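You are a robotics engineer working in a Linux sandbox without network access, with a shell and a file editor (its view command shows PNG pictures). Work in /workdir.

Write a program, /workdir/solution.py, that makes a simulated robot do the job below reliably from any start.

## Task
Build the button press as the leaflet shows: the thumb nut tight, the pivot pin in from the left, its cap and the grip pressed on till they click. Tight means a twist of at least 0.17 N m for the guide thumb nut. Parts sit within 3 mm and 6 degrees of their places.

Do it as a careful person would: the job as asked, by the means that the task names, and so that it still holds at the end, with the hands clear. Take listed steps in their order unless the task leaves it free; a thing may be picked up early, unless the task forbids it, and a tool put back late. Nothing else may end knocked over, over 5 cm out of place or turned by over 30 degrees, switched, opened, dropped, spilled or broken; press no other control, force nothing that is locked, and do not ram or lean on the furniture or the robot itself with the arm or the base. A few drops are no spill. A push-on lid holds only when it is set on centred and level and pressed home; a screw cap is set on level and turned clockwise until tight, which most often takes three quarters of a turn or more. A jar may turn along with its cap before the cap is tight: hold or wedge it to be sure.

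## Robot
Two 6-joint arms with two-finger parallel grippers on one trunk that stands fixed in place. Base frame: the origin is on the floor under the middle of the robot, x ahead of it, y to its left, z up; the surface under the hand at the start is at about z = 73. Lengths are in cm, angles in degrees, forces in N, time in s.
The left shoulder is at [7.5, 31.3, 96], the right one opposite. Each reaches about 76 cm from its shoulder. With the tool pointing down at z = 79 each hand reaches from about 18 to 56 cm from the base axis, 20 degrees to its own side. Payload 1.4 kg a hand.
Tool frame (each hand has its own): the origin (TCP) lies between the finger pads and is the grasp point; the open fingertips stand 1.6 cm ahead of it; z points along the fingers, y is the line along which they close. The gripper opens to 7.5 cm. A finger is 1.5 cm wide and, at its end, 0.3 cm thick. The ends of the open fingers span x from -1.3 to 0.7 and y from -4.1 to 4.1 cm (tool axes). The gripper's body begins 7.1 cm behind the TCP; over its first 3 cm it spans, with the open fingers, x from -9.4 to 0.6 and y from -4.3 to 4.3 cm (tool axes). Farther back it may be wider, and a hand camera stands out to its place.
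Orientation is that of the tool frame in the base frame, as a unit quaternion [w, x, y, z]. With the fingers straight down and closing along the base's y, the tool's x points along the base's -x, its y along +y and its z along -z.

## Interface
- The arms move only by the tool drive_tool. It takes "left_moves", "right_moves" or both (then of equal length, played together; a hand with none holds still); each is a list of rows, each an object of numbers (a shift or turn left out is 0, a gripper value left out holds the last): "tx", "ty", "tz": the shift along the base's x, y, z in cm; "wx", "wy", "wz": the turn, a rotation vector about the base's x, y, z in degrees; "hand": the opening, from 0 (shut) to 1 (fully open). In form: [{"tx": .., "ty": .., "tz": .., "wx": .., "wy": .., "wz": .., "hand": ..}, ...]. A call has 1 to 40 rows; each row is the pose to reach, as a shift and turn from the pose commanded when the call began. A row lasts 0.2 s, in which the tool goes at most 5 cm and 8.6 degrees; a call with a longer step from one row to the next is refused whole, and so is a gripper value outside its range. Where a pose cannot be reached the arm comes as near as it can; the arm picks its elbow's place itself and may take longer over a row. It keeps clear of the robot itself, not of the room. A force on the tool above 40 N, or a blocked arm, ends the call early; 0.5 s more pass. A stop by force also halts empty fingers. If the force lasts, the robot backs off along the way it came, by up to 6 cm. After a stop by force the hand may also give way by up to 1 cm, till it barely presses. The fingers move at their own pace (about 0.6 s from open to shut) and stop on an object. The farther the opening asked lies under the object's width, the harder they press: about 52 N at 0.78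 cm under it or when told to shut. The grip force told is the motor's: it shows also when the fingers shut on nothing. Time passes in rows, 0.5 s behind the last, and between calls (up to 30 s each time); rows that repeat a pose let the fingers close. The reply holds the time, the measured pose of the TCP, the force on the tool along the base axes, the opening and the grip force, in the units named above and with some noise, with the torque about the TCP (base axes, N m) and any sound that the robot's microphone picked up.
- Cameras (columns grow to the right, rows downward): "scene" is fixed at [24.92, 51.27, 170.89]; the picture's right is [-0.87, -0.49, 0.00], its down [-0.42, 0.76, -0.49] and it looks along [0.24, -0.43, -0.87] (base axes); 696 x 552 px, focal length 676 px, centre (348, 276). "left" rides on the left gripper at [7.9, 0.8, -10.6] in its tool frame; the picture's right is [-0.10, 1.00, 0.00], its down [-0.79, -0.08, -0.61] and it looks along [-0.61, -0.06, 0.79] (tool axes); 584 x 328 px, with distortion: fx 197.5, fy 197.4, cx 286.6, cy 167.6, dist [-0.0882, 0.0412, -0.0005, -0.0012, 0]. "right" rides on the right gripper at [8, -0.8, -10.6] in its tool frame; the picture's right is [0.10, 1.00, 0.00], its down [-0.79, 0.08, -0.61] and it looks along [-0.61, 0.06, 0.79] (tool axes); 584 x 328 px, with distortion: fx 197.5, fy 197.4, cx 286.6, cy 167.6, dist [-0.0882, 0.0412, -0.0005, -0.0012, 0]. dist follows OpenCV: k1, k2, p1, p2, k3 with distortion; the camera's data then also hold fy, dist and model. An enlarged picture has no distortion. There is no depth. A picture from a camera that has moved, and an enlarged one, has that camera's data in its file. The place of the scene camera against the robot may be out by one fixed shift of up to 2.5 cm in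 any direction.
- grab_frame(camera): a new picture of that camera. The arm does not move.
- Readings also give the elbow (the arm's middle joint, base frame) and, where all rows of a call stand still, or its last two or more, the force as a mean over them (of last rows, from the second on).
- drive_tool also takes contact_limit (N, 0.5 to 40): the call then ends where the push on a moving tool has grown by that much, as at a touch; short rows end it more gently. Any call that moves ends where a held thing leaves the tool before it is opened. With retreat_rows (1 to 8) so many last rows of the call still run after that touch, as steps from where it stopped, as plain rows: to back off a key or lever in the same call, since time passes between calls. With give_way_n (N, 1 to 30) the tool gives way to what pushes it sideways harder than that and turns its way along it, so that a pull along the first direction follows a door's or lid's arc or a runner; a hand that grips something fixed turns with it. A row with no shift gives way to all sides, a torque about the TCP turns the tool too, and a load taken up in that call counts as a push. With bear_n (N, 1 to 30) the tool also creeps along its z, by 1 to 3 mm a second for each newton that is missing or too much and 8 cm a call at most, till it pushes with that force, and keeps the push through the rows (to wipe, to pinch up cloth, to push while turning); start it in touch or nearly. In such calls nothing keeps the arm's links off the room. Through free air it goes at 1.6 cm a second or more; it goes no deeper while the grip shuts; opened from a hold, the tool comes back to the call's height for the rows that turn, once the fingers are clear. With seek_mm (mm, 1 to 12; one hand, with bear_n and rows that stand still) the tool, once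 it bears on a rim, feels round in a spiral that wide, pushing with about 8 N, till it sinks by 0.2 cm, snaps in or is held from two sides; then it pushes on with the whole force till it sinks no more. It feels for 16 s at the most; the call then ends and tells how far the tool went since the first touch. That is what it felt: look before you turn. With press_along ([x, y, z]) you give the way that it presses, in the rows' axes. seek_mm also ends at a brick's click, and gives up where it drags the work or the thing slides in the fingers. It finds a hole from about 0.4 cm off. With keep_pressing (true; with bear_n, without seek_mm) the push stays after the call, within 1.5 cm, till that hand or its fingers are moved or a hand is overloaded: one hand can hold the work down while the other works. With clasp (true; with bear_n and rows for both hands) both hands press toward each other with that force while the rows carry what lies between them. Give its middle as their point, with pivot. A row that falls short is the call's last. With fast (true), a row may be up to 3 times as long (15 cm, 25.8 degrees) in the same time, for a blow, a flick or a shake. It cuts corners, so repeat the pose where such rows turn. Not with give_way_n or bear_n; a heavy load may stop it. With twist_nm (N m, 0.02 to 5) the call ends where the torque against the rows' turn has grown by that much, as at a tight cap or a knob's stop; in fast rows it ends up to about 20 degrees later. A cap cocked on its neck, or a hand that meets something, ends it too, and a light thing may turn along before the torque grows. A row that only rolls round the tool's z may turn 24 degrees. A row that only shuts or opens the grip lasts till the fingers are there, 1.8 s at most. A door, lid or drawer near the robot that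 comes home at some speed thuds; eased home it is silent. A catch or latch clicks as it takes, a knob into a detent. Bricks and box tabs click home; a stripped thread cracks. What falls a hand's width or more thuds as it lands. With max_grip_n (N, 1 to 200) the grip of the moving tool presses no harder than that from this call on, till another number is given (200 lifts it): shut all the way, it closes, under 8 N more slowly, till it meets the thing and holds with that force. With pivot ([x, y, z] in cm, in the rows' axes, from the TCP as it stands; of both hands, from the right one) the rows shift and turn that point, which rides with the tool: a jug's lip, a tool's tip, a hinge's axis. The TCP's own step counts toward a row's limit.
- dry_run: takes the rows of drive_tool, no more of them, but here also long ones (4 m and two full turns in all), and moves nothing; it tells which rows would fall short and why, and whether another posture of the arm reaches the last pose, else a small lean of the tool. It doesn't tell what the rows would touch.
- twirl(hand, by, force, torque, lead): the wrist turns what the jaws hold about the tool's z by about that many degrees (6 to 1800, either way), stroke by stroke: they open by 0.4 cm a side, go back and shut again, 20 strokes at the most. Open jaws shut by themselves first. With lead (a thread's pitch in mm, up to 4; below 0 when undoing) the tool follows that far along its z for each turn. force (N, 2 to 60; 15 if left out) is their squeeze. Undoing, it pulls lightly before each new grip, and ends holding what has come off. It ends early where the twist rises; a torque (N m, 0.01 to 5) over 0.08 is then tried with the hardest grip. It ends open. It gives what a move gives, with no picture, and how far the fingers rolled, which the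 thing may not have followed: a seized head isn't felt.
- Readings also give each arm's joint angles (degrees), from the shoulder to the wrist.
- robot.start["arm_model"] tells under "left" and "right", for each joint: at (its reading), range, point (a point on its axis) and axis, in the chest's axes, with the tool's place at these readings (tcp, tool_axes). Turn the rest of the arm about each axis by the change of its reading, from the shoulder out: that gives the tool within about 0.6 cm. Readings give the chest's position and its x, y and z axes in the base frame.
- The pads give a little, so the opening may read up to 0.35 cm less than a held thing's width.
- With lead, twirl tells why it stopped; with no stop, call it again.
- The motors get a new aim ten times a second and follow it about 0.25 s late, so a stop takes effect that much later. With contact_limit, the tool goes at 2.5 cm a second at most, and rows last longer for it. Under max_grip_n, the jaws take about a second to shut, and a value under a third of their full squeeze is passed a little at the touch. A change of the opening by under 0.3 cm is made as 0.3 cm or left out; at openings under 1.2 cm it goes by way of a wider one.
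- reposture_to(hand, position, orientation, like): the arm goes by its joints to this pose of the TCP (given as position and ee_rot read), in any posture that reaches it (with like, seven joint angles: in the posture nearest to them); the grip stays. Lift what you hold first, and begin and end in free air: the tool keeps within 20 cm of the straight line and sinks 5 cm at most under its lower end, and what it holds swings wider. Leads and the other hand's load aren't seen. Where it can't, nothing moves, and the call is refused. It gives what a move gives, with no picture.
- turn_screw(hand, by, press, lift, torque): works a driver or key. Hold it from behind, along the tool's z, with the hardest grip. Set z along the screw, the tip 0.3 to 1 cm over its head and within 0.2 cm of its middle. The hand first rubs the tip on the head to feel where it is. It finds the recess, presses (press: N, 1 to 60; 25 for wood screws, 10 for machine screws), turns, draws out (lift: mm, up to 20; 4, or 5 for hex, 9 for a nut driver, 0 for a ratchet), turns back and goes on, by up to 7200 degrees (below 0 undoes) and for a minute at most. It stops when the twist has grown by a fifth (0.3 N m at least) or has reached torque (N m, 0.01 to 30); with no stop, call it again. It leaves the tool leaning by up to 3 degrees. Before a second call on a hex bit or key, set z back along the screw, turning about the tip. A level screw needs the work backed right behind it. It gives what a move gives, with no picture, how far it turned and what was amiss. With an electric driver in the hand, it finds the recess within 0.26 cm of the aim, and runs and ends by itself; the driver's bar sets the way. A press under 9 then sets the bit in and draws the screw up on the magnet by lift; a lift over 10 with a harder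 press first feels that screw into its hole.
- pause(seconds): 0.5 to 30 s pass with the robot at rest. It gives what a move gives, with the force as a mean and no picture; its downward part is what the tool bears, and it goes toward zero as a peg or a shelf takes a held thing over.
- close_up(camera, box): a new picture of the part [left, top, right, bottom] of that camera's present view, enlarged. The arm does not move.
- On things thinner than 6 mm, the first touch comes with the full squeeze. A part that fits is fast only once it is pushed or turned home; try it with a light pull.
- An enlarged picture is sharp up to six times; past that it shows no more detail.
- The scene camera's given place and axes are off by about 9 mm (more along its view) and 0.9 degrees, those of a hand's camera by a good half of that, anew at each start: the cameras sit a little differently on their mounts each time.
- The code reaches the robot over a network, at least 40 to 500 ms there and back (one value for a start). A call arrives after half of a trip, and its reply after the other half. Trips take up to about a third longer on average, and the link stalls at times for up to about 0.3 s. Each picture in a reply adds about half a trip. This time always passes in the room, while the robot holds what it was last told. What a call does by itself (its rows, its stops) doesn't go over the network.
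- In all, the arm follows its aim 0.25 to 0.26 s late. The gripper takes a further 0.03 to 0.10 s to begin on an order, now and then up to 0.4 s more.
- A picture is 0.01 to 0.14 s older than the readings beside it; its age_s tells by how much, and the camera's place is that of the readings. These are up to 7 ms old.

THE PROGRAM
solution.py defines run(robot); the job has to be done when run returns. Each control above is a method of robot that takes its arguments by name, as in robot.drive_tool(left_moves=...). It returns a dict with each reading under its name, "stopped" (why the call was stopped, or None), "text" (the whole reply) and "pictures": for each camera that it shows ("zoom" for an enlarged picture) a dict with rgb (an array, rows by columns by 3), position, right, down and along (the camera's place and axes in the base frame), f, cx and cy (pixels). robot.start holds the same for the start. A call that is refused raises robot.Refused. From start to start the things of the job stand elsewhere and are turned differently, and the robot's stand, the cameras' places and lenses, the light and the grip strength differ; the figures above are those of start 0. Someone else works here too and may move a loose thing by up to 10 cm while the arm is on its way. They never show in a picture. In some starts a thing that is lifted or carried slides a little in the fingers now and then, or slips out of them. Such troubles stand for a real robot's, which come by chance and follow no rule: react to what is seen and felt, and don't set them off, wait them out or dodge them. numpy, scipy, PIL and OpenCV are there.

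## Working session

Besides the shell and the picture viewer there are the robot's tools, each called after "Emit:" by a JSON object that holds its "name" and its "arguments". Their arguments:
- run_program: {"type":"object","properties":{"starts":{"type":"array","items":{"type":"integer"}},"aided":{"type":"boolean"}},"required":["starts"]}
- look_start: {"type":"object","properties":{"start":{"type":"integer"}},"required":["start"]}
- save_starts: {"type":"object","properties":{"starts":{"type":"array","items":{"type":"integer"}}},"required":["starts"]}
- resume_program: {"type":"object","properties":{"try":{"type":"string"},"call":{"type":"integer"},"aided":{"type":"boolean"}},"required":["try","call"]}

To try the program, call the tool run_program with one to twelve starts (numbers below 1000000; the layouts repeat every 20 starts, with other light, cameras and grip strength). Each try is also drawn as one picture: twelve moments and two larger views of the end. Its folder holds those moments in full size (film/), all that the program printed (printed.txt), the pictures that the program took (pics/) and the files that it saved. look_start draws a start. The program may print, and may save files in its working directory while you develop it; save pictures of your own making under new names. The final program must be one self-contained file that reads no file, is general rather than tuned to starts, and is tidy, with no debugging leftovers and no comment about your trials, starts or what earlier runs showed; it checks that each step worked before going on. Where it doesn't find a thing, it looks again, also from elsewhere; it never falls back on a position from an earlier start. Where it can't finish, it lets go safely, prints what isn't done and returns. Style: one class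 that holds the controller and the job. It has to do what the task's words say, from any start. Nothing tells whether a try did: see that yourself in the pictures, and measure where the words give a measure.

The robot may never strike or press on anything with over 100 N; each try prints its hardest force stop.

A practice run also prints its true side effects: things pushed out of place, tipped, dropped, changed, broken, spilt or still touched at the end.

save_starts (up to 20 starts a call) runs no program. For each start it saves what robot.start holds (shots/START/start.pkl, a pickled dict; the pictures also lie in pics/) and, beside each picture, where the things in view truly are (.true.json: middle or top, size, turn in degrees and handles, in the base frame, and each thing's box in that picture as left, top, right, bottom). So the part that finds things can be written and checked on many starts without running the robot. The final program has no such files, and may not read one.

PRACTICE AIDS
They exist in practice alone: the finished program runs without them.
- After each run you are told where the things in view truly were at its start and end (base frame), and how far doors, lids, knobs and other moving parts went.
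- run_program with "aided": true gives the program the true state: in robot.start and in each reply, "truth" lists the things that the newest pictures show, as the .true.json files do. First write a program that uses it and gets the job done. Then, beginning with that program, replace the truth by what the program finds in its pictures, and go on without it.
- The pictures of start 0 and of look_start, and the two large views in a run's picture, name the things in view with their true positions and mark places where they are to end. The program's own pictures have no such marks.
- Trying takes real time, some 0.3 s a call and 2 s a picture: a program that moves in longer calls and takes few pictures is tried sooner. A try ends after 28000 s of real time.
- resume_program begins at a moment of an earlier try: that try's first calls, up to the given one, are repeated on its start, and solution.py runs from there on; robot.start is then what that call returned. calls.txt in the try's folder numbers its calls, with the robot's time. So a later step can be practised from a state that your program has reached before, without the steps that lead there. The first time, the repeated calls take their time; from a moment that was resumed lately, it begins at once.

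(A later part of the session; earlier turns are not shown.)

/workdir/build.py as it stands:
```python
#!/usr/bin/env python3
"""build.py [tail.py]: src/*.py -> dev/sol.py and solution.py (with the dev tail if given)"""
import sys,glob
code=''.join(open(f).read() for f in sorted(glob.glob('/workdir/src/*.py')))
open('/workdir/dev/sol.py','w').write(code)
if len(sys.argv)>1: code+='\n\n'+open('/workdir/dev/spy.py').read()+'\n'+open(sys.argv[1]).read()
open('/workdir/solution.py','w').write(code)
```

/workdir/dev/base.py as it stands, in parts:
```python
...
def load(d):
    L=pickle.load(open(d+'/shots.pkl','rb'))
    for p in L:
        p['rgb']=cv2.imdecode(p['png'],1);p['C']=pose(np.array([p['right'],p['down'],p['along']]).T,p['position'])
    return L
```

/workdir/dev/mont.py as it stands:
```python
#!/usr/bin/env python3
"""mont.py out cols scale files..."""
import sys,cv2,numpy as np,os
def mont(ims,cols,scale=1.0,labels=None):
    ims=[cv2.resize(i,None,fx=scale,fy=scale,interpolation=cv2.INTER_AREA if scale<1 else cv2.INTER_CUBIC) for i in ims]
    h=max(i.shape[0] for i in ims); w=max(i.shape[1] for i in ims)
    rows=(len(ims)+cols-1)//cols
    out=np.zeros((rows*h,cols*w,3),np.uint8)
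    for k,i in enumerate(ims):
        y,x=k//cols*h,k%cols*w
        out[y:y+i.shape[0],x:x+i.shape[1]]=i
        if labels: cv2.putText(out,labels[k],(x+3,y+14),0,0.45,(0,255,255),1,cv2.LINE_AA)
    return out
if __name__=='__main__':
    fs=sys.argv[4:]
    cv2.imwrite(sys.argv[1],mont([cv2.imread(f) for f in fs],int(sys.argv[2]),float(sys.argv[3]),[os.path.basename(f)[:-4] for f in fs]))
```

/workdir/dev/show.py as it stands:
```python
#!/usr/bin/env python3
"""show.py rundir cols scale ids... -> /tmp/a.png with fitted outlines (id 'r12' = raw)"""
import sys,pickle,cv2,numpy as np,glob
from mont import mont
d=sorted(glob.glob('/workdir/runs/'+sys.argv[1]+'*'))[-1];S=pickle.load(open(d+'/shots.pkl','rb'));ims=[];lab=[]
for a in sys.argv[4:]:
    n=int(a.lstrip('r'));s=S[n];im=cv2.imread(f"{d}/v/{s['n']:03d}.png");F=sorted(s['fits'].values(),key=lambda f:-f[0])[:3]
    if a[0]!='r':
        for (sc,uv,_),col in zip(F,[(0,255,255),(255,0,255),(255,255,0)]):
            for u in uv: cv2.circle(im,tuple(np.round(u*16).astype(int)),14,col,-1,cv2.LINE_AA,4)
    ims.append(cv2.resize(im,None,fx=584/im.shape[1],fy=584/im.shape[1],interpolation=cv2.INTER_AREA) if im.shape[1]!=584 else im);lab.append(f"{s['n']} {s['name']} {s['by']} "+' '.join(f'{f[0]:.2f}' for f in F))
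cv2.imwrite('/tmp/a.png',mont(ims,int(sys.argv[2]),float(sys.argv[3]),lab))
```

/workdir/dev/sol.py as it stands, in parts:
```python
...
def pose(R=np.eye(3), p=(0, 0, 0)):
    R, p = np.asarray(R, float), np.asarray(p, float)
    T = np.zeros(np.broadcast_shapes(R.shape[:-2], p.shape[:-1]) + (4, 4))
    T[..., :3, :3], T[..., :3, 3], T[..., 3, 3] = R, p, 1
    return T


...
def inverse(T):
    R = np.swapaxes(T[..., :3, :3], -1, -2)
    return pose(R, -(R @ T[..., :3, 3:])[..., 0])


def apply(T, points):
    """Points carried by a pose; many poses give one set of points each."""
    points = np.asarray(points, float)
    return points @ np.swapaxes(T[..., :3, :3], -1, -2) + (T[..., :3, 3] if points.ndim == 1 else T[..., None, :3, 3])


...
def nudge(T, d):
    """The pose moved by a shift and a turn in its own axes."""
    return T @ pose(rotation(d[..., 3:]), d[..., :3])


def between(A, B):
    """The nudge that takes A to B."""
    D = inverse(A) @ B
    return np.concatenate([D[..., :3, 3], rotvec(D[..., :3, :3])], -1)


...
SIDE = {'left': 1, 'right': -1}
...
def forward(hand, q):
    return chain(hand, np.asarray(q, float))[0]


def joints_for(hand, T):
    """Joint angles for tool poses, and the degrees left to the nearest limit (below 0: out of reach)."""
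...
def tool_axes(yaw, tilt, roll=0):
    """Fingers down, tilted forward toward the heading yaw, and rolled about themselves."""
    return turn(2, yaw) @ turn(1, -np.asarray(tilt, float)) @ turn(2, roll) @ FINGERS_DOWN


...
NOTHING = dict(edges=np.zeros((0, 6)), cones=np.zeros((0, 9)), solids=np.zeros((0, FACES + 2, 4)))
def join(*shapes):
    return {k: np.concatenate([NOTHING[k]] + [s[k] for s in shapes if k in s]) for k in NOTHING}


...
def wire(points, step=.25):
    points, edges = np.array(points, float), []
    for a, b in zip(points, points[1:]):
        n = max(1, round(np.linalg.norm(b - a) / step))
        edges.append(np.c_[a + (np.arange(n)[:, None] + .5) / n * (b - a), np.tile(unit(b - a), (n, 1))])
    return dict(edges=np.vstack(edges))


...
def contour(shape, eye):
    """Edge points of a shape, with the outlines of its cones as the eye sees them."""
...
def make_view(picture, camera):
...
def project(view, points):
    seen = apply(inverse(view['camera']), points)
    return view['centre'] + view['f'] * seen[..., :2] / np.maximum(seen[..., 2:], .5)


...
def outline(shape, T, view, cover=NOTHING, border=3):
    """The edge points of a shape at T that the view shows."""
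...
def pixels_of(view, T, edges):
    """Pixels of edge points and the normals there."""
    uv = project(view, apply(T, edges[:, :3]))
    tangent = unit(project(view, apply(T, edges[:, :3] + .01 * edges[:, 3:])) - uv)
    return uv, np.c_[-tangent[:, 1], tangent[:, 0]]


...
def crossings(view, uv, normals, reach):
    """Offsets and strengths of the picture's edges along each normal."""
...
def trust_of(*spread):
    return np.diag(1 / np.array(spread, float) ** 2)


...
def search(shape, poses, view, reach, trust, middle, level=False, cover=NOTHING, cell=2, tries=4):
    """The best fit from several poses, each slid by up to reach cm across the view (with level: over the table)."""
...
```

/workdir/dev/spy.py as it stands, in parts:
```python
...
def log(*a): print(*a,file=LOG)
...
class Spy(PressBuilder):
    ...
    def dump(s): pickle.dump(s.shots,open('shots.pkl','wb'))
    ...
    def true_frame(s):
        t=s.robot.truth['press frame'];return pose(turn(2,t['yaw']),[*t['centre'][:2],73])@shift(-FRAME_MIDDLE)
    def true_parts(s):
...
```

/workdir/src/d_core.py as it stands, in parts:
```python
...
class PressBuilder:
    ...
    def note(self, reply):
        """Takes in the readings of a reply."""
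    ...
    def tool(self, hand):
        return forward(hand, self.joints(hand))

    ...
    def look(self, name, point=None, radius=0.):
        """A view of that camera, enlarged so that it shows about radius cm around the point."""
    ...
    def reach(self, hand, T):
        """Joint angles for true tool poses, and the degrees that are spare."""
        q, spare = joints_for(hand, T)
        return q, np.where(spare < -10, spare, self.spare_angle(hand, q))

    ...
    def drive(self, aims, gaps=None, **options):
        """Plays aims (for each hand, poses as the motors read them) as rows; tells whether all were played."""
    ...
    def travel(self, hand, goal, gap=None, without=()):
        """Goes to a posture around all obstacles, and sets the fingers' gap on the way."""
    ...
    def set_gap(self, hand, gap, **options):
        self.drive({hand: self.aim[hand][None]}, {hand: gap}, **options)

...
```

```bash
cd /workdir; cat runs/012_start8/log.txt runs/012_start1/log.txt; cd dev; python show.py 012_start8 4 .62 0 1 2 3 4 5 6 7 8 9 10 11
```

```text
[#2 t=5 real=3 cpu=1] parked
   v0 scene frame ok 0.66 [ 1.74 -0.56  1.27  0.27 -0.   -0.24]
   v2 left frame ok 0.55 [-2.39  0.35 -0.07 -3.33 -1.89  1.74]
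   v4 left frame ok 0.55 [ 0.05  0.05  0.73  0.31 -1.6   0.26]
   v5 left frame ok 0.60 [ 0.48 -0.17 -0.12 -1.08 -0.49 -0.08]
   v6 left frame ok 0.59 [-0.14  0.18 -0.07  0.08 -0.    0.43]
   v7 left frame ok 0.56 [ 0.1  -0.1   0.1   0.11 -0.14 -0.19]
[#15 t=30 real=22 cpu=5] left [ 0.    0.09  0.11 -0.74  1.64 -3.49] [-0.23  0.2   0.5  -0.39 -0.2   0.07] [0.61 0.44 0.5  0.28 0.22 0.52] [-0.29 -0.9  -0.59 -0.31 -0.41 -0.18  0.31  0.69  0.44  0.45  0.71  0.39]
  settle [0.17 0.13 0.09] 0.13 5 [-0.13  0.3  -0.03]
  settle [-0.21 -0.26  0.01] 0.023 3 [-0.59 -0.14  0.23]
  settle [ 0.04 -0.14  0.02] 0.036 4 [-0.31  0.16  0.39]
  settle [-0.26  0.05  0.02] 0.136 5 [-0.2   0.39 -0.03]
  settle [ 0.34 -0.    0.  ] 0.282 5 [-0.49 -0.8  -0.29]
  settle [ 0.38 -0.15  0.12] 0.331 5 [ 0.09 -0.66 -0.41]
   v9 right frame ok 0.61 [ 0.53 -1.07 -1.27 -2.32 -0.08  1.32]
   v11 right frame ok 0.64 [ 0.85  0.44 -0.08 -0.24  0.07 -0.35]
   v12 right frame ok 0.57 [ 0.54  0.47 -0.32  0.19 -0.28 -0.32]
   v13 right frame ok 0.56 [ 0.19 -0.12 -0.14 -0.09 -0.15  0.01]
   v14 right frame ok 0.59 [-0.12 -0.1   0.07  0.09  0.1   0.22]
[#55 t=82 real=57 cpu=7] right [ 0.98 -0.18  0.25 -2.73 -1.12 -1.21] [ 0.1   0.41  0.46 -0.42 -0.29 -0.26] [0.3  0.36 0.46 0.35 0.2  0.51] [-0.1  -0.8  -1.14 -0.59 -0.46 -0.23  0.22  0.78  0.46  1.03  0.49  0.44]
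  settle [0.05 0.07 0.02] 0.031 3 [-0.06  0.1   0.06]
  settle [0.26 0.23 0.05] 0.314 5 [-0.04 -0.6   0.02]
  settle [-0.12 -0.37 -0.25] 0.142 5 [ 0.49 -0.15 -0.21]
  settle [0.04 0.13 0.04] 0.028 3 [-0.   -0.17  0.58]
  settle [-0.31 -0.19 -0.14] 0.172 5 [ 0.58 -0.06 -0.59]
  settle [0.06 0.17 0.02] 0.146 5 [-0.03 -0.06 -0.6 ]
[#82 t=116 real=77 cpu=7] frame [-0.75  0.89 -0.15 -0.11  0.06  0.69]
[#82 t=116 real=77 cpu=7] CHECKPOINT cal call 82
[#2 t=5 real=2 cpu=1] parked
   v0 scene frame ok 0.64 [ 1.67 -0.82  0.41  0.   -0.2   0.54]
   v2 left frame ok 0.62 [-1.3   0.65 -0.78 -1.98  3.14 -1.84]
   v4 left frame ok 0.59 [ 0.03 -0.16  0.02 -0.08  0.32 -0.21]
   v5 left frame ok 0.52 [-0.46 -0.14 -0.38  0.07  0.18  0.09]
   v6 left frame ok 0.59 [-0.   -0.15  0.07 -0.18  0.01  0.01]
   v7 left frame ok 0.60 [ 0.08  0.63 -0.03  0.38  0.18  0.91]
[#15 t=24 real=18 cpu=5] left [-0.23 -0.17 -0.16 -2.66  2.98 -0.15] [-0.3   0.17 -0.46  0.3  -0.09  0.03] [0.66 0.49 0.59 0.39 0.27 0.53] [-0.23 -0.63 -0.65 -0.7  -0.48 -0.38  0.22  0.82  0.7   0.61  0.44  0.33]
  settle [-0.09 -0.01 -0.09] 0.041 4 [-0.53  0.04 -0.11]
  settle [-0.05  0.01 -0.04] 0.143 5 [-0.03 -0.18  0.22]
  settle [0.04 0.21 0.03] 0.111 5 [ 0.35 -0.16  0.13]
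  settle [ 0.03 -0.43  0.  ] 0.061 5 [-0.32  0.07  0.16]
  settle [ 0.03 -0.14 -0.11] 0.036 3 [ 0.09 -0.25 -0.25]
  settle [-0.05 -0.36  0.05] 0.251 5 [-0.42 -0.07 -0.36]
   v9 right frame ok 0.66 [-1.68  0.05  1.9   3.34 -4.05  1.34]
   v11 right frame ok 0.69 [-0.36  0.07  1.29  2.56 -1.1  -1.99]
   v12 right frame ok 0.69 [ 0.18 -0.09 -0.23  0.49 -0.43 -0.09]
   v13 right frame ok 0.65 [ 0.1   0.07  0.36  0.31 -0.06  0.08]
   v14 right frame ok 0.65 [ 0.04  0.04 -0.02  0.19  0.01 -0.2 ]
[#55 t=68 real=49 cpu=8] right [-2.3   0.46 -0.15  5.63 -1.89 -0.29] [-0.06 -0.65 -0.2  -0.49 -0.34 -0.24] [0.32 0.3  0.37 0.27 0.16 0.4 ] [-0.18 -0.49 -0.89 -0.46 -0.41 -0.02  0.21  0.91  0.32  0.87  0.59  0.47]
  settle [0.11 0.14 0.12] 0.046 4 [0.37 0.21 0.19]
  settle [0.09 0.15 0.08] 0.095 5 [-0.21 -0.07  0.  ]
  settle [ 0.11 -0.    0.08] 0.204 5 [-0.14  0.01  0.09]
  settle [0.21 0.12 0.01] 0.043 2 [ 0.39 -0.02  0.13]
  settle [-0.24 -0.16 -0.06] 0.146 5 [0.02 0.46 0.11]
  settle [-0.05 -0.17 -0.09] 0.281 5 [-0.9   0.21 -0.25]
[#82 t=93 real=64 cpu=8] frame [-0.55 -2.12  0.14 -0.05  0.15 -2.49]
[#82 t=93 real=64 cpu=8] CHECKPOINT cal call 82
```

View /tmp/a.png

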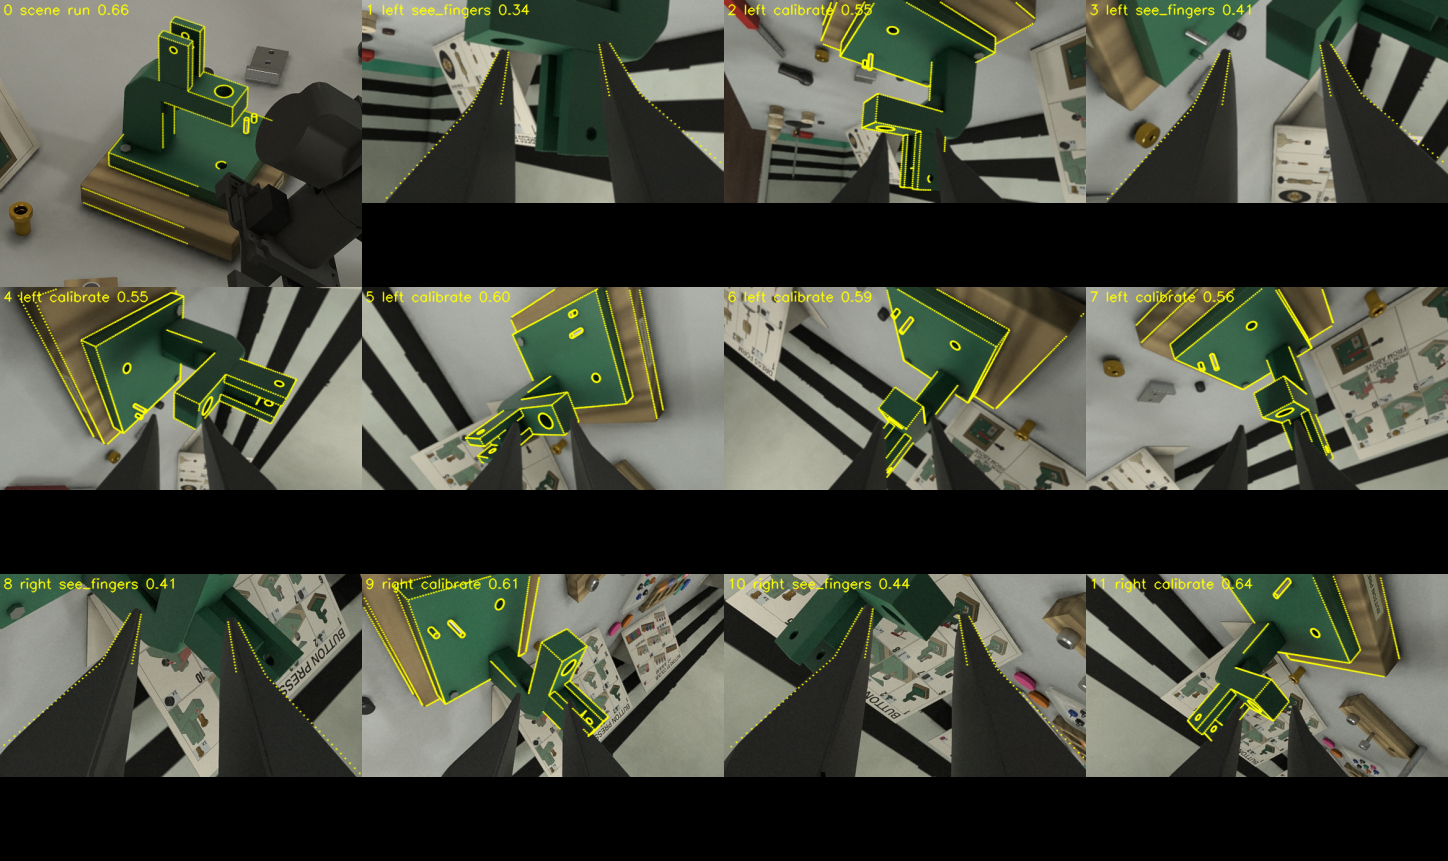

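```bash
cd /workdir; cat > dev/t2.py <<'E'
def run(robot):
    s=Spy(robot);D=[]
    try:
        s.frame_anchor=s.true_frame();s.true_parts();s.loose={k:v for k,v in s.loose.items() if k!='lever'}
        for h in SIDE:
            s.travel(h,s.reach(h,pose(tool_axes(0,10),[45,40*SIDE[h],88]))[0])
            for g in (7.5,4,1.5):
                s.set_gap(h,g);s.look(h,apply(s.tool(h),(0,0,-.5)),5 if g>5 else 3.2)
        h='right'
        if robot.start['right_position'][0]>0 and 'MORE' in open('/workdir/dev/flag').read():
            open('/workdir/dev/flag','w').write('')
            s.travel(h,s.reach(h,pose(tool_axes(20,30),[50,-30,90]))[0]);a=joints_for(h,s.aim[h])[0];q0=s.read[h].copy()
            def go(d,rows=1):
                nonlocal a
                s.drive({h:forward(h,np.linspace(a,a+d,rows+1)[1:])});a=a+d;log(a-q0,s.read[h]-q0,a-s.read[h])
            for k in range(12): go(.2)
            s.note(s.robot.pause(seconds=3));log('pause',s.read[h]-q0)
            for k in range(16): go(-.2)
            for d in (2,.3,.3,-2,-.3,-.3,2,-2): go(d)
            log('slow')
            for d in (2,.3,.3,-2,-.3,-.3,2,-2): go(d,5)
    finally: s.dump()
E
echo MORE > dev/flag; python build.py dev/t2.py
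```

```text
(no output)
```

Emit:
{"name": "run_program", "arguments": {"starts": [12,15,4], "aided": true}}

```text
start 12: the program ran to its end; ended at 12 s after 14 calls; force stops 0; side effects: none; picture: runs/013_start12/film.png
truly, at the start (base frame, cm): press frame middle [54.0, -9.7, 85.1], turned -91.0 degrees; lower die middle [47.6, 16.0, 76.4], turned -117.0 degrees; guide bush middle [38.1, 2.4, 74.8], turned 161.0 degrees; return spring middle [53.1, 6.9, 74.2], turned -116.0 degrees; press ram middle [59.6, 26.8, 78.0], turned 88.0 degrees; press lever middle [41.1, -35.8, 74.0], turned -2.0 degrees; pivot pin middle [50.1, 20.9, 77.0], turned -117.0 degrees; edge guide middle [59.1, -28.4, 74.1], turned 142.0 degrees; pivot cap middle [42.8, -23.5, 73.8], turned -103.0 degrees; lever grip middle [51.7, -53.9, 74.4], turned -112.0 degrees; guide thumb nut middle [58.4, -36.2, 73.9], turned -70.0 degrees; die block middle [50.1, 20.9, 74.6], turned -117.0 degrees; pink coat button middle [61.2, 53.2, 74.2], turned 146.0 degrees; blue coat button middle [61.3, 57.5, 74.2], turned -82.0 degrees
truly, at the end (base frame, cm): press frame middle [54.0, -9.7, 85.1], turned -91.0 degrees; lower die middle [47.6, 16.0, 76.4], turned -117.0 degrees; guide bush middle [38.1, 2.4, 74.8], turned 161.0 degrees; return spring middle [53.1, 6.9, 74.2], turned -116.0 degrees; press ram middle [59.6, 26.8, 78.0], turned 88.0 degrees; press lever middle [41.1, -35.8, 74.0], turned -2.0 degrees; pivot pin middle [50.1, 20.9, 77.0], turned -117.0 degrees; edge guide middle [59.1, -28.4, 74.1], turned 142.0 degrees; pivot cap middle [42.8, -23.5, 73.8], turned -103.0 degrees; lever grip middle [51.7, -53.9, 74.4], turned -112.0 degrees;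 guide thumb nut middle [58.4, -36.2, 73.9], turned -70.0 degrees; die block middle [50.1, 20.9, 74.6], turned -117.0 degrees; pink coat button middle [61.2, 53.2, 74.2], turned 146.0 degrees; blue coat button middle [61.3, 57.5, 74.2], turned -82.0 degrees; teal coat button middle [65.3, 57.4, 74.2], turned -28.0 degrees; shallow button tray middle [65.5, 57.5, 73.8], turned -90.0 degrees

start 15: the program ran to its end; ended at 57 s after 60 calls; force stops 0; side effects: none; picture: runs/013_start15/film.png
truly, at the start (base frame, cm): press frame middle [52.6, -16.3, 85.1], turned -79.0 degrees; lower die middle [45.0, 1.7, 76.4], turned -114.0 degrees; guide bush middle [45.9, 20.4, 74.8], turned -98.0 degrees; return spring middle [60.1, 26.6, 74.2], turned 177.0 degrees; press ram middle [58.4, 13.9, 78.0], turned -147.0 degrees; press lever middle [34.6, -44.0, 74.0], turned 17.0 degrees; pivot pin middle [47.3, 6.7, 77.0], turned -114.0 degrees; edge guide middle [44.2, -37.2, 74.1], turned 140.0 degrees; pivot cap middle [66.5, -33.7, 73.8], turned 165.0 degrees; lever grip middle [58.5, -42.4, 74.4], turned 90.0 degrees; guide thumb nut middle [53.4, -33.8, 73.9], turned 26.0 degrees; pink coat button middle [61.2, 43.2, 74.2], turned 146.0 degrees; blue coat button middle [61.3, 47.5, 74.2], turned -82.0 degrees; black coat button middle [65.5, 43.1, 74.2], turned 12.0 degrees; teal coat button middle [65.3, 47.4, 74.2], turned -28.0 degrees
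truly, at the end (base frame, cm): press frame middle [52.6, -16.3, 85.1], turned -79.0 degrees; lower die middle [45.0, 1.7, 76.4], turned -114.0 degrees; guide bush middle [45.9, 20.4, 74.8], turned -98.0 degrees; return spring middle [60.1, 26.6, 74.2], turned 177.0 degrees; press ram middle [58.4, 13.9, 78.0], turned -147.0 degrees; press lever middle [34.6, -44.0, 74.0], turned 17.0 degrees; pivot pin middle [47.3, 6.7, 77.0], turned -114.0 degrees; edge guide middle [44.2, -37.2, 74.1], turned 140.0 degrees; pivot cap middle [66.5, -33.7, 73.8], turned 165.0 degrees; lever grip middle [58.5, -42.4, 74.4], turned 90.0 degrees; guide thumb nut middle [53.4, -33.8, 73.9], turned 26.0 degrees; pink coat button middle [61.2, 43.2, 74.2], turned 146.0 degrees; blue coat button middle [61.3, 47.5, 74.2], turned -82.0 degrees; black coat button middle [65.5, 43.1, 74.2], turned 12.0 degrees; teal coat button middle [65.3, 47.4, 74.2], turned -28.0 degrees; shallow button tray middle [65.5, 47.5, 73.8], turned -90.0 degrees

start 4: the program ran to its end; ended at 11 s after 14 calls; force stops 0; side effects: none; picture: runs/013_start4/film.png
truly, at the start (base frame, cm): press frame middle [52.7, -7.7, 85.1], turned 168.0 degrees; lower die middle [55.6, 12.5, 76.4], turned -73.0 degrees; guide bush middle [37.9, 23.2, 74.8], turned -123.0 degrees; return spring middle [35.0, 4.1, 74.2], turned -68.0 degrees; press ram middle [67.5, 24.3, 78.0], turned -103.0 degrees; press lever middle [36.9, -27.3, 74.0], turned 2.0 degrees; pivot pin middle [53.9, 17.8, 77.0], turned -73.0 degrees; edge guide middle [72.0, -46.7, 74.1], turned 36.0 degrees; pivot cap middle [54.9, -26.8, 73.8], turned 25.0 degrees; lever grip middle [58.3, -35.4, 74.4], turned -27.0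 degrees; guide thumb nut middle [45.7, -26.8, 73.9], turned -115.0 degrees
truly, at the end (base frame, cm): press frame middle [52.7, -7.7, 85.1], turned 168.0 degrees; lower die middle [55.6, 12.5, 76.4], turned -73.0 degrees; guide bush middle [37.9, 23.2, 74.8], turned -123.0 degrees; return spring middle [35.0, 4.1, 74.2], turned -68.0 degrees; press ram middle [67.5, 24.3, 78.0], turned -103.0 degrees; press lever middle [36.9, -27.3, 74.0], turned 2.0 degrees; pivot pin middle [53.9, 17.8, 77.0], turned -73.0 degrees; edge guide middle [72.0, -46.7, 74.1], turned 36.0 degrees; pivot cap middle [54.9, -26.8, 73.8], turned 25.0 degrees; lever grip middle [58.3, -35.4, 74.4], turned -27.0 degrees; guide thumb nut middle [45.7, -26.8, 73.9], turned -115.0 degrees; die block middle [53.9, 17.8, 74.6], turned -73.0 degrees; pink coat button middle [66.2, 53.2, 74.2], turned 146.0 degrees; black coat button middle [70.5, 53.1, 74.2], turned 12.0 degrees; teal coat button middle [70.3, 57.4, 74.2], turned -28.0 degrees; shallow button tray middle [70.5, 57.5, 73.8], turned -90.0 degrees
```

```bash
cd /workdir; cat runs/013_start15/log.txt | cut -c38-; ls -l --time-style=full-iso runs/013*/v/000.png runs/013*/shots.pkl | cut -c30-; cd dev; python - <<'E'
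from mont import mont
import cv2
cv2.imwrite('/tmp/a.png',mont([cv2.imread(f'/workdir/runs/013_start12/v/00{i}.png') for i in (1,2,4,5)],2,1.2))
E
```

```text
 [ 0.55  0.04  0.31 -0.39 -0.2   0.21] [ 0.19 -0.49  0.13 -0.22  0.63  0.38]
 [ 0.74 -0.04  0.86 -0.57  0.02  0.58] [ 0.2  -0.21 -0.22  0.15  0.61  0.21]
 [ 0.84  0.11  0.68 -0.25  0.44  0.67] [ 0.3  -0.16  0.15  0.04  0.39  0.32]
 [ 1.11  0.11  0.76 -0.1   0.38  0.91] [0.24 0.03 0.27 0.08 0.65 0.28]
 0.1  0.86 0.14 0.8  1.08] [0.32 0.25 0.38 0.04 0.43 0.31]
 0.   1.18 0.07 1.03 1.28] [0.4  0.54 0.25 0.32 0.4  0.3 ]
 0.12 1.36 0.44 1.26 1.55] [0.4  0.62 0.28 0.14 0.37 0.24]
 0.08 1.73 0.46 1.24 1.68] [0.22 0.87 0.11 0.32 0.59 0.3 ]
 0.28 1.74 0.53 1.58 1.88] [0.41 0.86 0.29 0.45 0.44 0.31]
 0.36 2.02 0.73 1.44 1.8 ] [0.11 0.98 0.21 0.46 0.79 0.58]
 0.75 2.45 1.09 1.75 2.29] [ 0.17  0.8  -0.01  0.3   0.68  0.3 ]
 0.74 2.57 1.18 1.73 2.22] [0.04 1.   0.07 0.41 0.9  0.57]

 1.   2.63 1.27 1.93 2.39] [-0.11  0.54 -0.19  0.11  0.5   0.2 ]
 0.99 2.6  1.34 2.01 2.45] [-0.    0.36 -0.36 -0.16  0.22 -0.06]
 1.04 2.45 1.28 1.76 2.25] [-0.17  0.11 -0.41 -0.3   0.26 -0.07]
 1.02 2.43 1.1  1.85 2.21] [-0.14 -0.07 -0.6  -0.32 -0.02 -0.22]
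 0.92 2.46 0.86 1.63 1.92] [-0.3  -0.18 -0.83 -0.28  0.   -0.13]
 1.   1.96 0.62 1.84 1.83] [-0.14 -0.46 -0.52 -0.23 -0.41 -0.24]
 0.89 1.88 0.44 1.79 1.68] [-0.23 -0.54 -0.64 -0.26 -0.56 -0.29]
 [1.55 0.88 1.64 0.27 1.43 1.58] [-0.21 -0.73 -0.6  -0.29 -0.41 -0.39]
 [ 1.37  0.81  1.71 -0.01  1.35  1.28] [-0.23 -0.87 -0.87 -0.21 -0.52 -0.3 ]
 [1.28 0.6  1.49 0.04 1.18 1.14] [-0.34 -0.85 -0.85 -0.46 -0.55 -0.35]
 [ 1.2   0.32  1.28 -0.29  0.77  0.64] [-0.46 -0.77 -0.84 -0.33 -0.34 -0.05]
 [ 0.97  0.17  0.97 -0.33  0.65  0.49] [-0.43 -0.83 -0.73 -0.49 -0.43 -0.1 ]
 [ 0.64 -0.09  0.91 -0.88  0.41  0.34] [-0.3  -0.77 -0.87 -0.13 -0.39 -0.15]
 [ 0.47 -0.14  0.73 -0.79  0.36  0.28] [-0.32 -0.92 -0.89 -0.43 -0.53 -0.3 ]
 [ 0.28 -0.48  0.31 -1.27  0.15  0.08] [-0.33 -0.77 -0.67 -0.15 -0.52 -0.3 ]
 [ 0.02 -0.76  0.36 -1.7  -0.13 -0.36] [-0.28 -0.69 -0.92  0.09 -0.45 -0.05]
6 -0.07  0.71 -0.58  0.99  1.41] [0.48 0.62 0.72 0.97 0.44 0.18]
7  0.14  1.51 -0.25  1.14  1.67] [0.37 0.71 0.23 0.93 0.59 0.22]
 0.46 1.61 0.49 1.59 1.89] [0.42 0.68 0.43 0.49 0.44 0.3 ]
 [ 0.48  0.33  0.32 -0.3   0.53  0.49] [-0.14 -1.18 -0.28 -0.71 -0.5  -0.31]
 [ 0.23 -0.15  0.13 -0.63  0.45  0.47] [-0.18 -1.01 -0.39 -0.69 -0.72 -0.58]
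 [-0.09 -0.19 -0.3  -1.08 -0.02 -0.12] [-0.16 -1.26 -0.26 -0.53 -0.55 -0.29]
4  0.12  0.51 -0.21  1.03  1.47] [0.4  0.43 0.93 0.59 0.4  0.11]
 [-0.01 -0.09  0.47 -1.35 -0.12  0.09] [-0.25 -1.36 -1.03 -0.26 -0.45 -0.5 ]

4 -0.05  1.38 -0.43  0.54  0.98] [-0.1   0.6   0.06  0.81  0.89  0.6 ]
 0.04 1.76 0.26 0.91 1.37] [-0.13  0.81 -0.02  0.42  0.82  0.52]
 0.27 2.34 0.15 1.25 1.93] [ 0.15  0.88 -0.3   0.84  0.78  0.26]
 [ 0.72 -0.02  0.93 -0.59  0.65  0.24] [-0.38 -0.83 -0.89 -0.42 -0.62 -0.06]
 [ 0.47 -0.24  0.21 -0.74  0.04 -0.03] [-0.42 -0.91 -0.47 -0.58 -0.31 -0.09]
 [ 0.13 -0.66  0.28 -1.51 -0.27 -0.18] [-0.39 -0.79 -0.84 -0.11 -0.3  -0.24]
9 -0.47  1.51 -0.59  0.74  1.2 ] [ 0.05  1.02 -0.07  0.97  0.69  0.39]
 [ 0.14 -0.55  0.18 -1.25 -0.06 -0.09] [-0.39 -0.9  -0.74 -0.37 -0.51 -0.32]
37 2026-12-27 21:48:23.725032831 +0000 runs/013_start12/shots.pkl
15 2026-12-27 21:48:17.461745614 +0000 runs/013_start12/v/000.png
07 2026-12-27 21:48:44.476989681 +0000 runs/013_start15/shots.pkl
18 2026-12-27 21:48:16.573745654 +0000 runs/013_start15/v/000.png
37 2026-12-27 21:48:23.035515045 +0000 runs/013_start4/shots.pkl
31 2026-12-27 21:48:17.729745602 +0000 runs/013_start4/v/000.png
```

View /tmp/a.png

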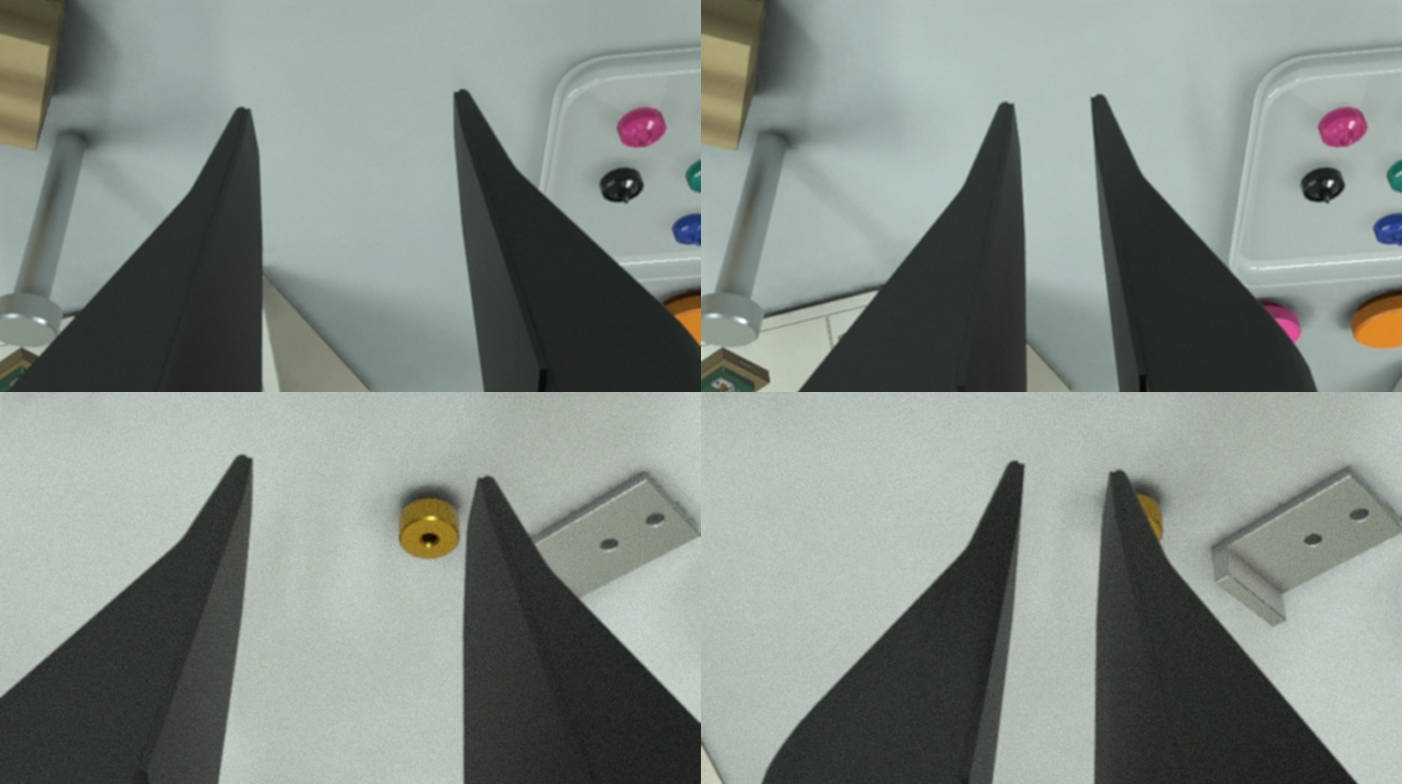

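```bash
cd /workdir/dev; cat > ba2.py <<'E'
from sol import *
import pickle,glob
from scipy.spatial import cKDTree
np.set_printoptions(precision=2,suppress=True,linewidth=170)
def shots(d):
    S=pickle.load(open(d+'/shots.pkl','rb'))
    for s in S: s['dir']=d
    return S
def viewof(s,C=None):
    rgb=cv2.imread(f"{s['dir']}/v/{s['n']:03d}.png")[...,::-1].copy()
    return make_view(dict(rgb=rgb,f=s['f'],cx=s['centre'][0]+.5,cy=s['centre'][1]+.5),s['camera'] if C is None else C)
def bundle(par,free,groups,widths=(3,2,1.5,1,1,1),ps=.3):
    """groups: dict(T,sigma,items=[(view,build,cover)])"""
    par=dict(par);p0=dict(par);n=len(free)
    for g in groups: g.setdefault('prior',g['T'].copy())
    for w in widths:
        N=n+6*len(groups);H=np.zeros((N,N));G=np.zeros(N);cache={}
        H[:n,:n]=np.eye(n)/ps**2;G[:n]=[(p0[k]-par[k])/ps**2 for k in free]
        for gi,g in enumerate(groups):
            T=g['T'];idx=np.r_[:n,n+6*gi:n+6*gi+6];W=1/np.asarray(g['sigma'],float)**2
            H[idx[n:],idx[n:]]+=W;G[idx[n:]]-=W*between(g['prior'],T);s=[]
            for v,build,cover in g['items']:
                if build not in cache: cache[build]=build(par),[build({**par,k:par[k]+1e-4}) for k in free]
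                m,ms=cache[build];E=outline(m,T,v,cover)
                if len(E)<5: continue
                eye=apply(inverse(T),v['camera'][:3,3]);A=contour(m,eye);ii=cKDTree(A).query(E)[1]
                uv,nn=pixels_of(v,T,E);off,st=crossings(v,uv,nn,int(2.5*w+2));like=st*np.exp(-.5*(off/w)**2);k=like.argmax(1);i=np.arange(len(k));e,like=off[i,k],like[i,k]
                M=inverse(v['camera'])@T;c=apply(M,E[:,:3]);Jt=(np.c_[nn,-(nn*c[:,:2]).sum(1)/c[:,2]]*v['f']/c[:,2:])@M[:3,:3];Jp=[]
                for mm in ms:
                    B=contour(mm,eye);jj=ii if len(B)==len(A) else cKDTree(B).query(E)[1]
                    Jp.append((np.clip((B[jj,:3]-E[:,:3])/1e-4,-2,2)*Jt).sum(1))
                J=np.c_[np.array(Jp).T.reshape(len(E),n),Jt,np.radians(np.cross(E[:,:3],Jt))];wt=like/w**2*.3
                H[np.ix_(idx,idx)]+=J.T@(J*wt[:,None]);G[idx]+=J.T@(wt*e);s+=list(like)
            g['score']=np.mean(s) if s else 0
        d=np.linalg.solve(H,G)
        for k,x in zip(free,d): par[k]+=x
        for gi,g in enumerate(groups): g['T']=nudge(g['T'],d[n+6*gi:n+6*gi+6])
    sd=np.sqrt(np.diag(np.linalg.inv(H)))
    print(' '.join(f'{k}={par[k]:.3f}({s:.3f})' for k,s in zip(free,sd)));print('scores',np.array([g['score'] for g in groups])[:30])
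    return par
def overlay(v,m,T,cover=NOTHING):
    im=v['rgb'][...,::-1].copy()
    for u in project(v,apply(T,outline(m,T,v,cover)[:,:3])): cv2.circle(im,tuple(np.round(u*16).astype(int)),12,(0,255,255),-1,cv2.LINE_AA,4)
    return im
E
cat > /tmp/f.py <<'E'
import sys;sys.path.insert(0,'/workdir/dev')
from ba2 import *
from mont import mont
P=dict(a=.3,b=.85,bz=-1.3,c=2.2,cz=-4.2,tz=1.6,i0=0,ix=-.6,jy=0,jx=-2.6,jz=-.5,ky=0.,kx=-3.4,kz=-3.,ox=.65)
def mk(gap):
    def build(p):
        g=gap/2*Y;L=[np.array([(.65,p['a']+.04,1.4),(.65,p['b'],p['bz']),(p['ox'],p['c'],p['cz'])])+g,np.array([(p['ix'],p['i0'],1.4),(p['jx'],p['jy'],p['jz']),(p['kx'],p['ky'],p['kz'])])+g]
        out=[]
        for s in(-1,1):
            out+=[wire(L[0]*[1,s,1],.15),wire(np.array([(.65,.06,1.6),(.65,.26,1.6)]+g)*[1,s,1],.04)]
            if gap>3: out.append(wire(L[1]*[1,s,1],.15))
        return join(*out)
    return build
G=[]
for d in sorted(glob.glob('/workdir/runs/013*')):
    S=shots(d)
    for h in SIDE:
        it=[(viewof(s,np.eye(4)),mk(s['gap'][h]),NOTHING) for s in S if s['name']==h];T0=inverse(S[0]['mounts'][h])
        m=search(it[1][1](P),[T0],it[1][0],1.2,trust_of(.5,.5,.5,.6,.6,.6),(0,0,0),cell=4)
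        G.append(dict(T=m.pose,prior=T0,sigma=[.4]*3+[.5]*3,items=it))
P=bundle(P,['a','b','bz','c','cz','i0','ix','jy','jx','jz','ky','kx'],G,(12,8,6,4,3,2,1.5,1,1,1),.5)
E=np.array([between(inverse(g['prior']),inverse(g['T'])) for g in G]);print(E,E.mean(0));print(np.array([between(g['prior'],g['T']) for g in G]).mean(0))
cv2.imwrite('/tmp/a.png',mont([overlay(v,b(P),g['T']) for g in G[:2] for v,b,_ in g['items']],3,.9))
E
python /tmp/f.py
```

```text
a=0.268(0.005) b=0.761(0.008) bz=-1.114(0.027) c=2.082(0.195) cz=-4.250(0.461) i0=-0.005(0.014) ix=-0.548(0.094) jy=0.011(0.010) jx=-1.829(0.123) jz=-0.000(0.139) ky=0.192(0.021) kx=-4.490(0.100)
scores [0.92 0.9  0.91 0.92 0.95 0.92]
[[-0.13  0.15 -0.88  0.29  0.18 -0.27]
 [-0.22  0.4   0.57  0.23  0.03  0.04]
 [ 0.35  0.12 -0.41 -0.05  0.05 -0.3 ]
 [ 0.21  0.16  0.11  0.35 -0.05  0.16]
 [ 0.36 -0.19 -0.4  -0.08 -0.58 -0.12]
 [-0.03 -0.62  0.35  0.01 -0.03 -0.19]] [ 0.09  0.   -0.11  0.12 -0.07 -0.11]
[-0.08 -0.1   0.07 -0.13 -0.13  0.05]
```

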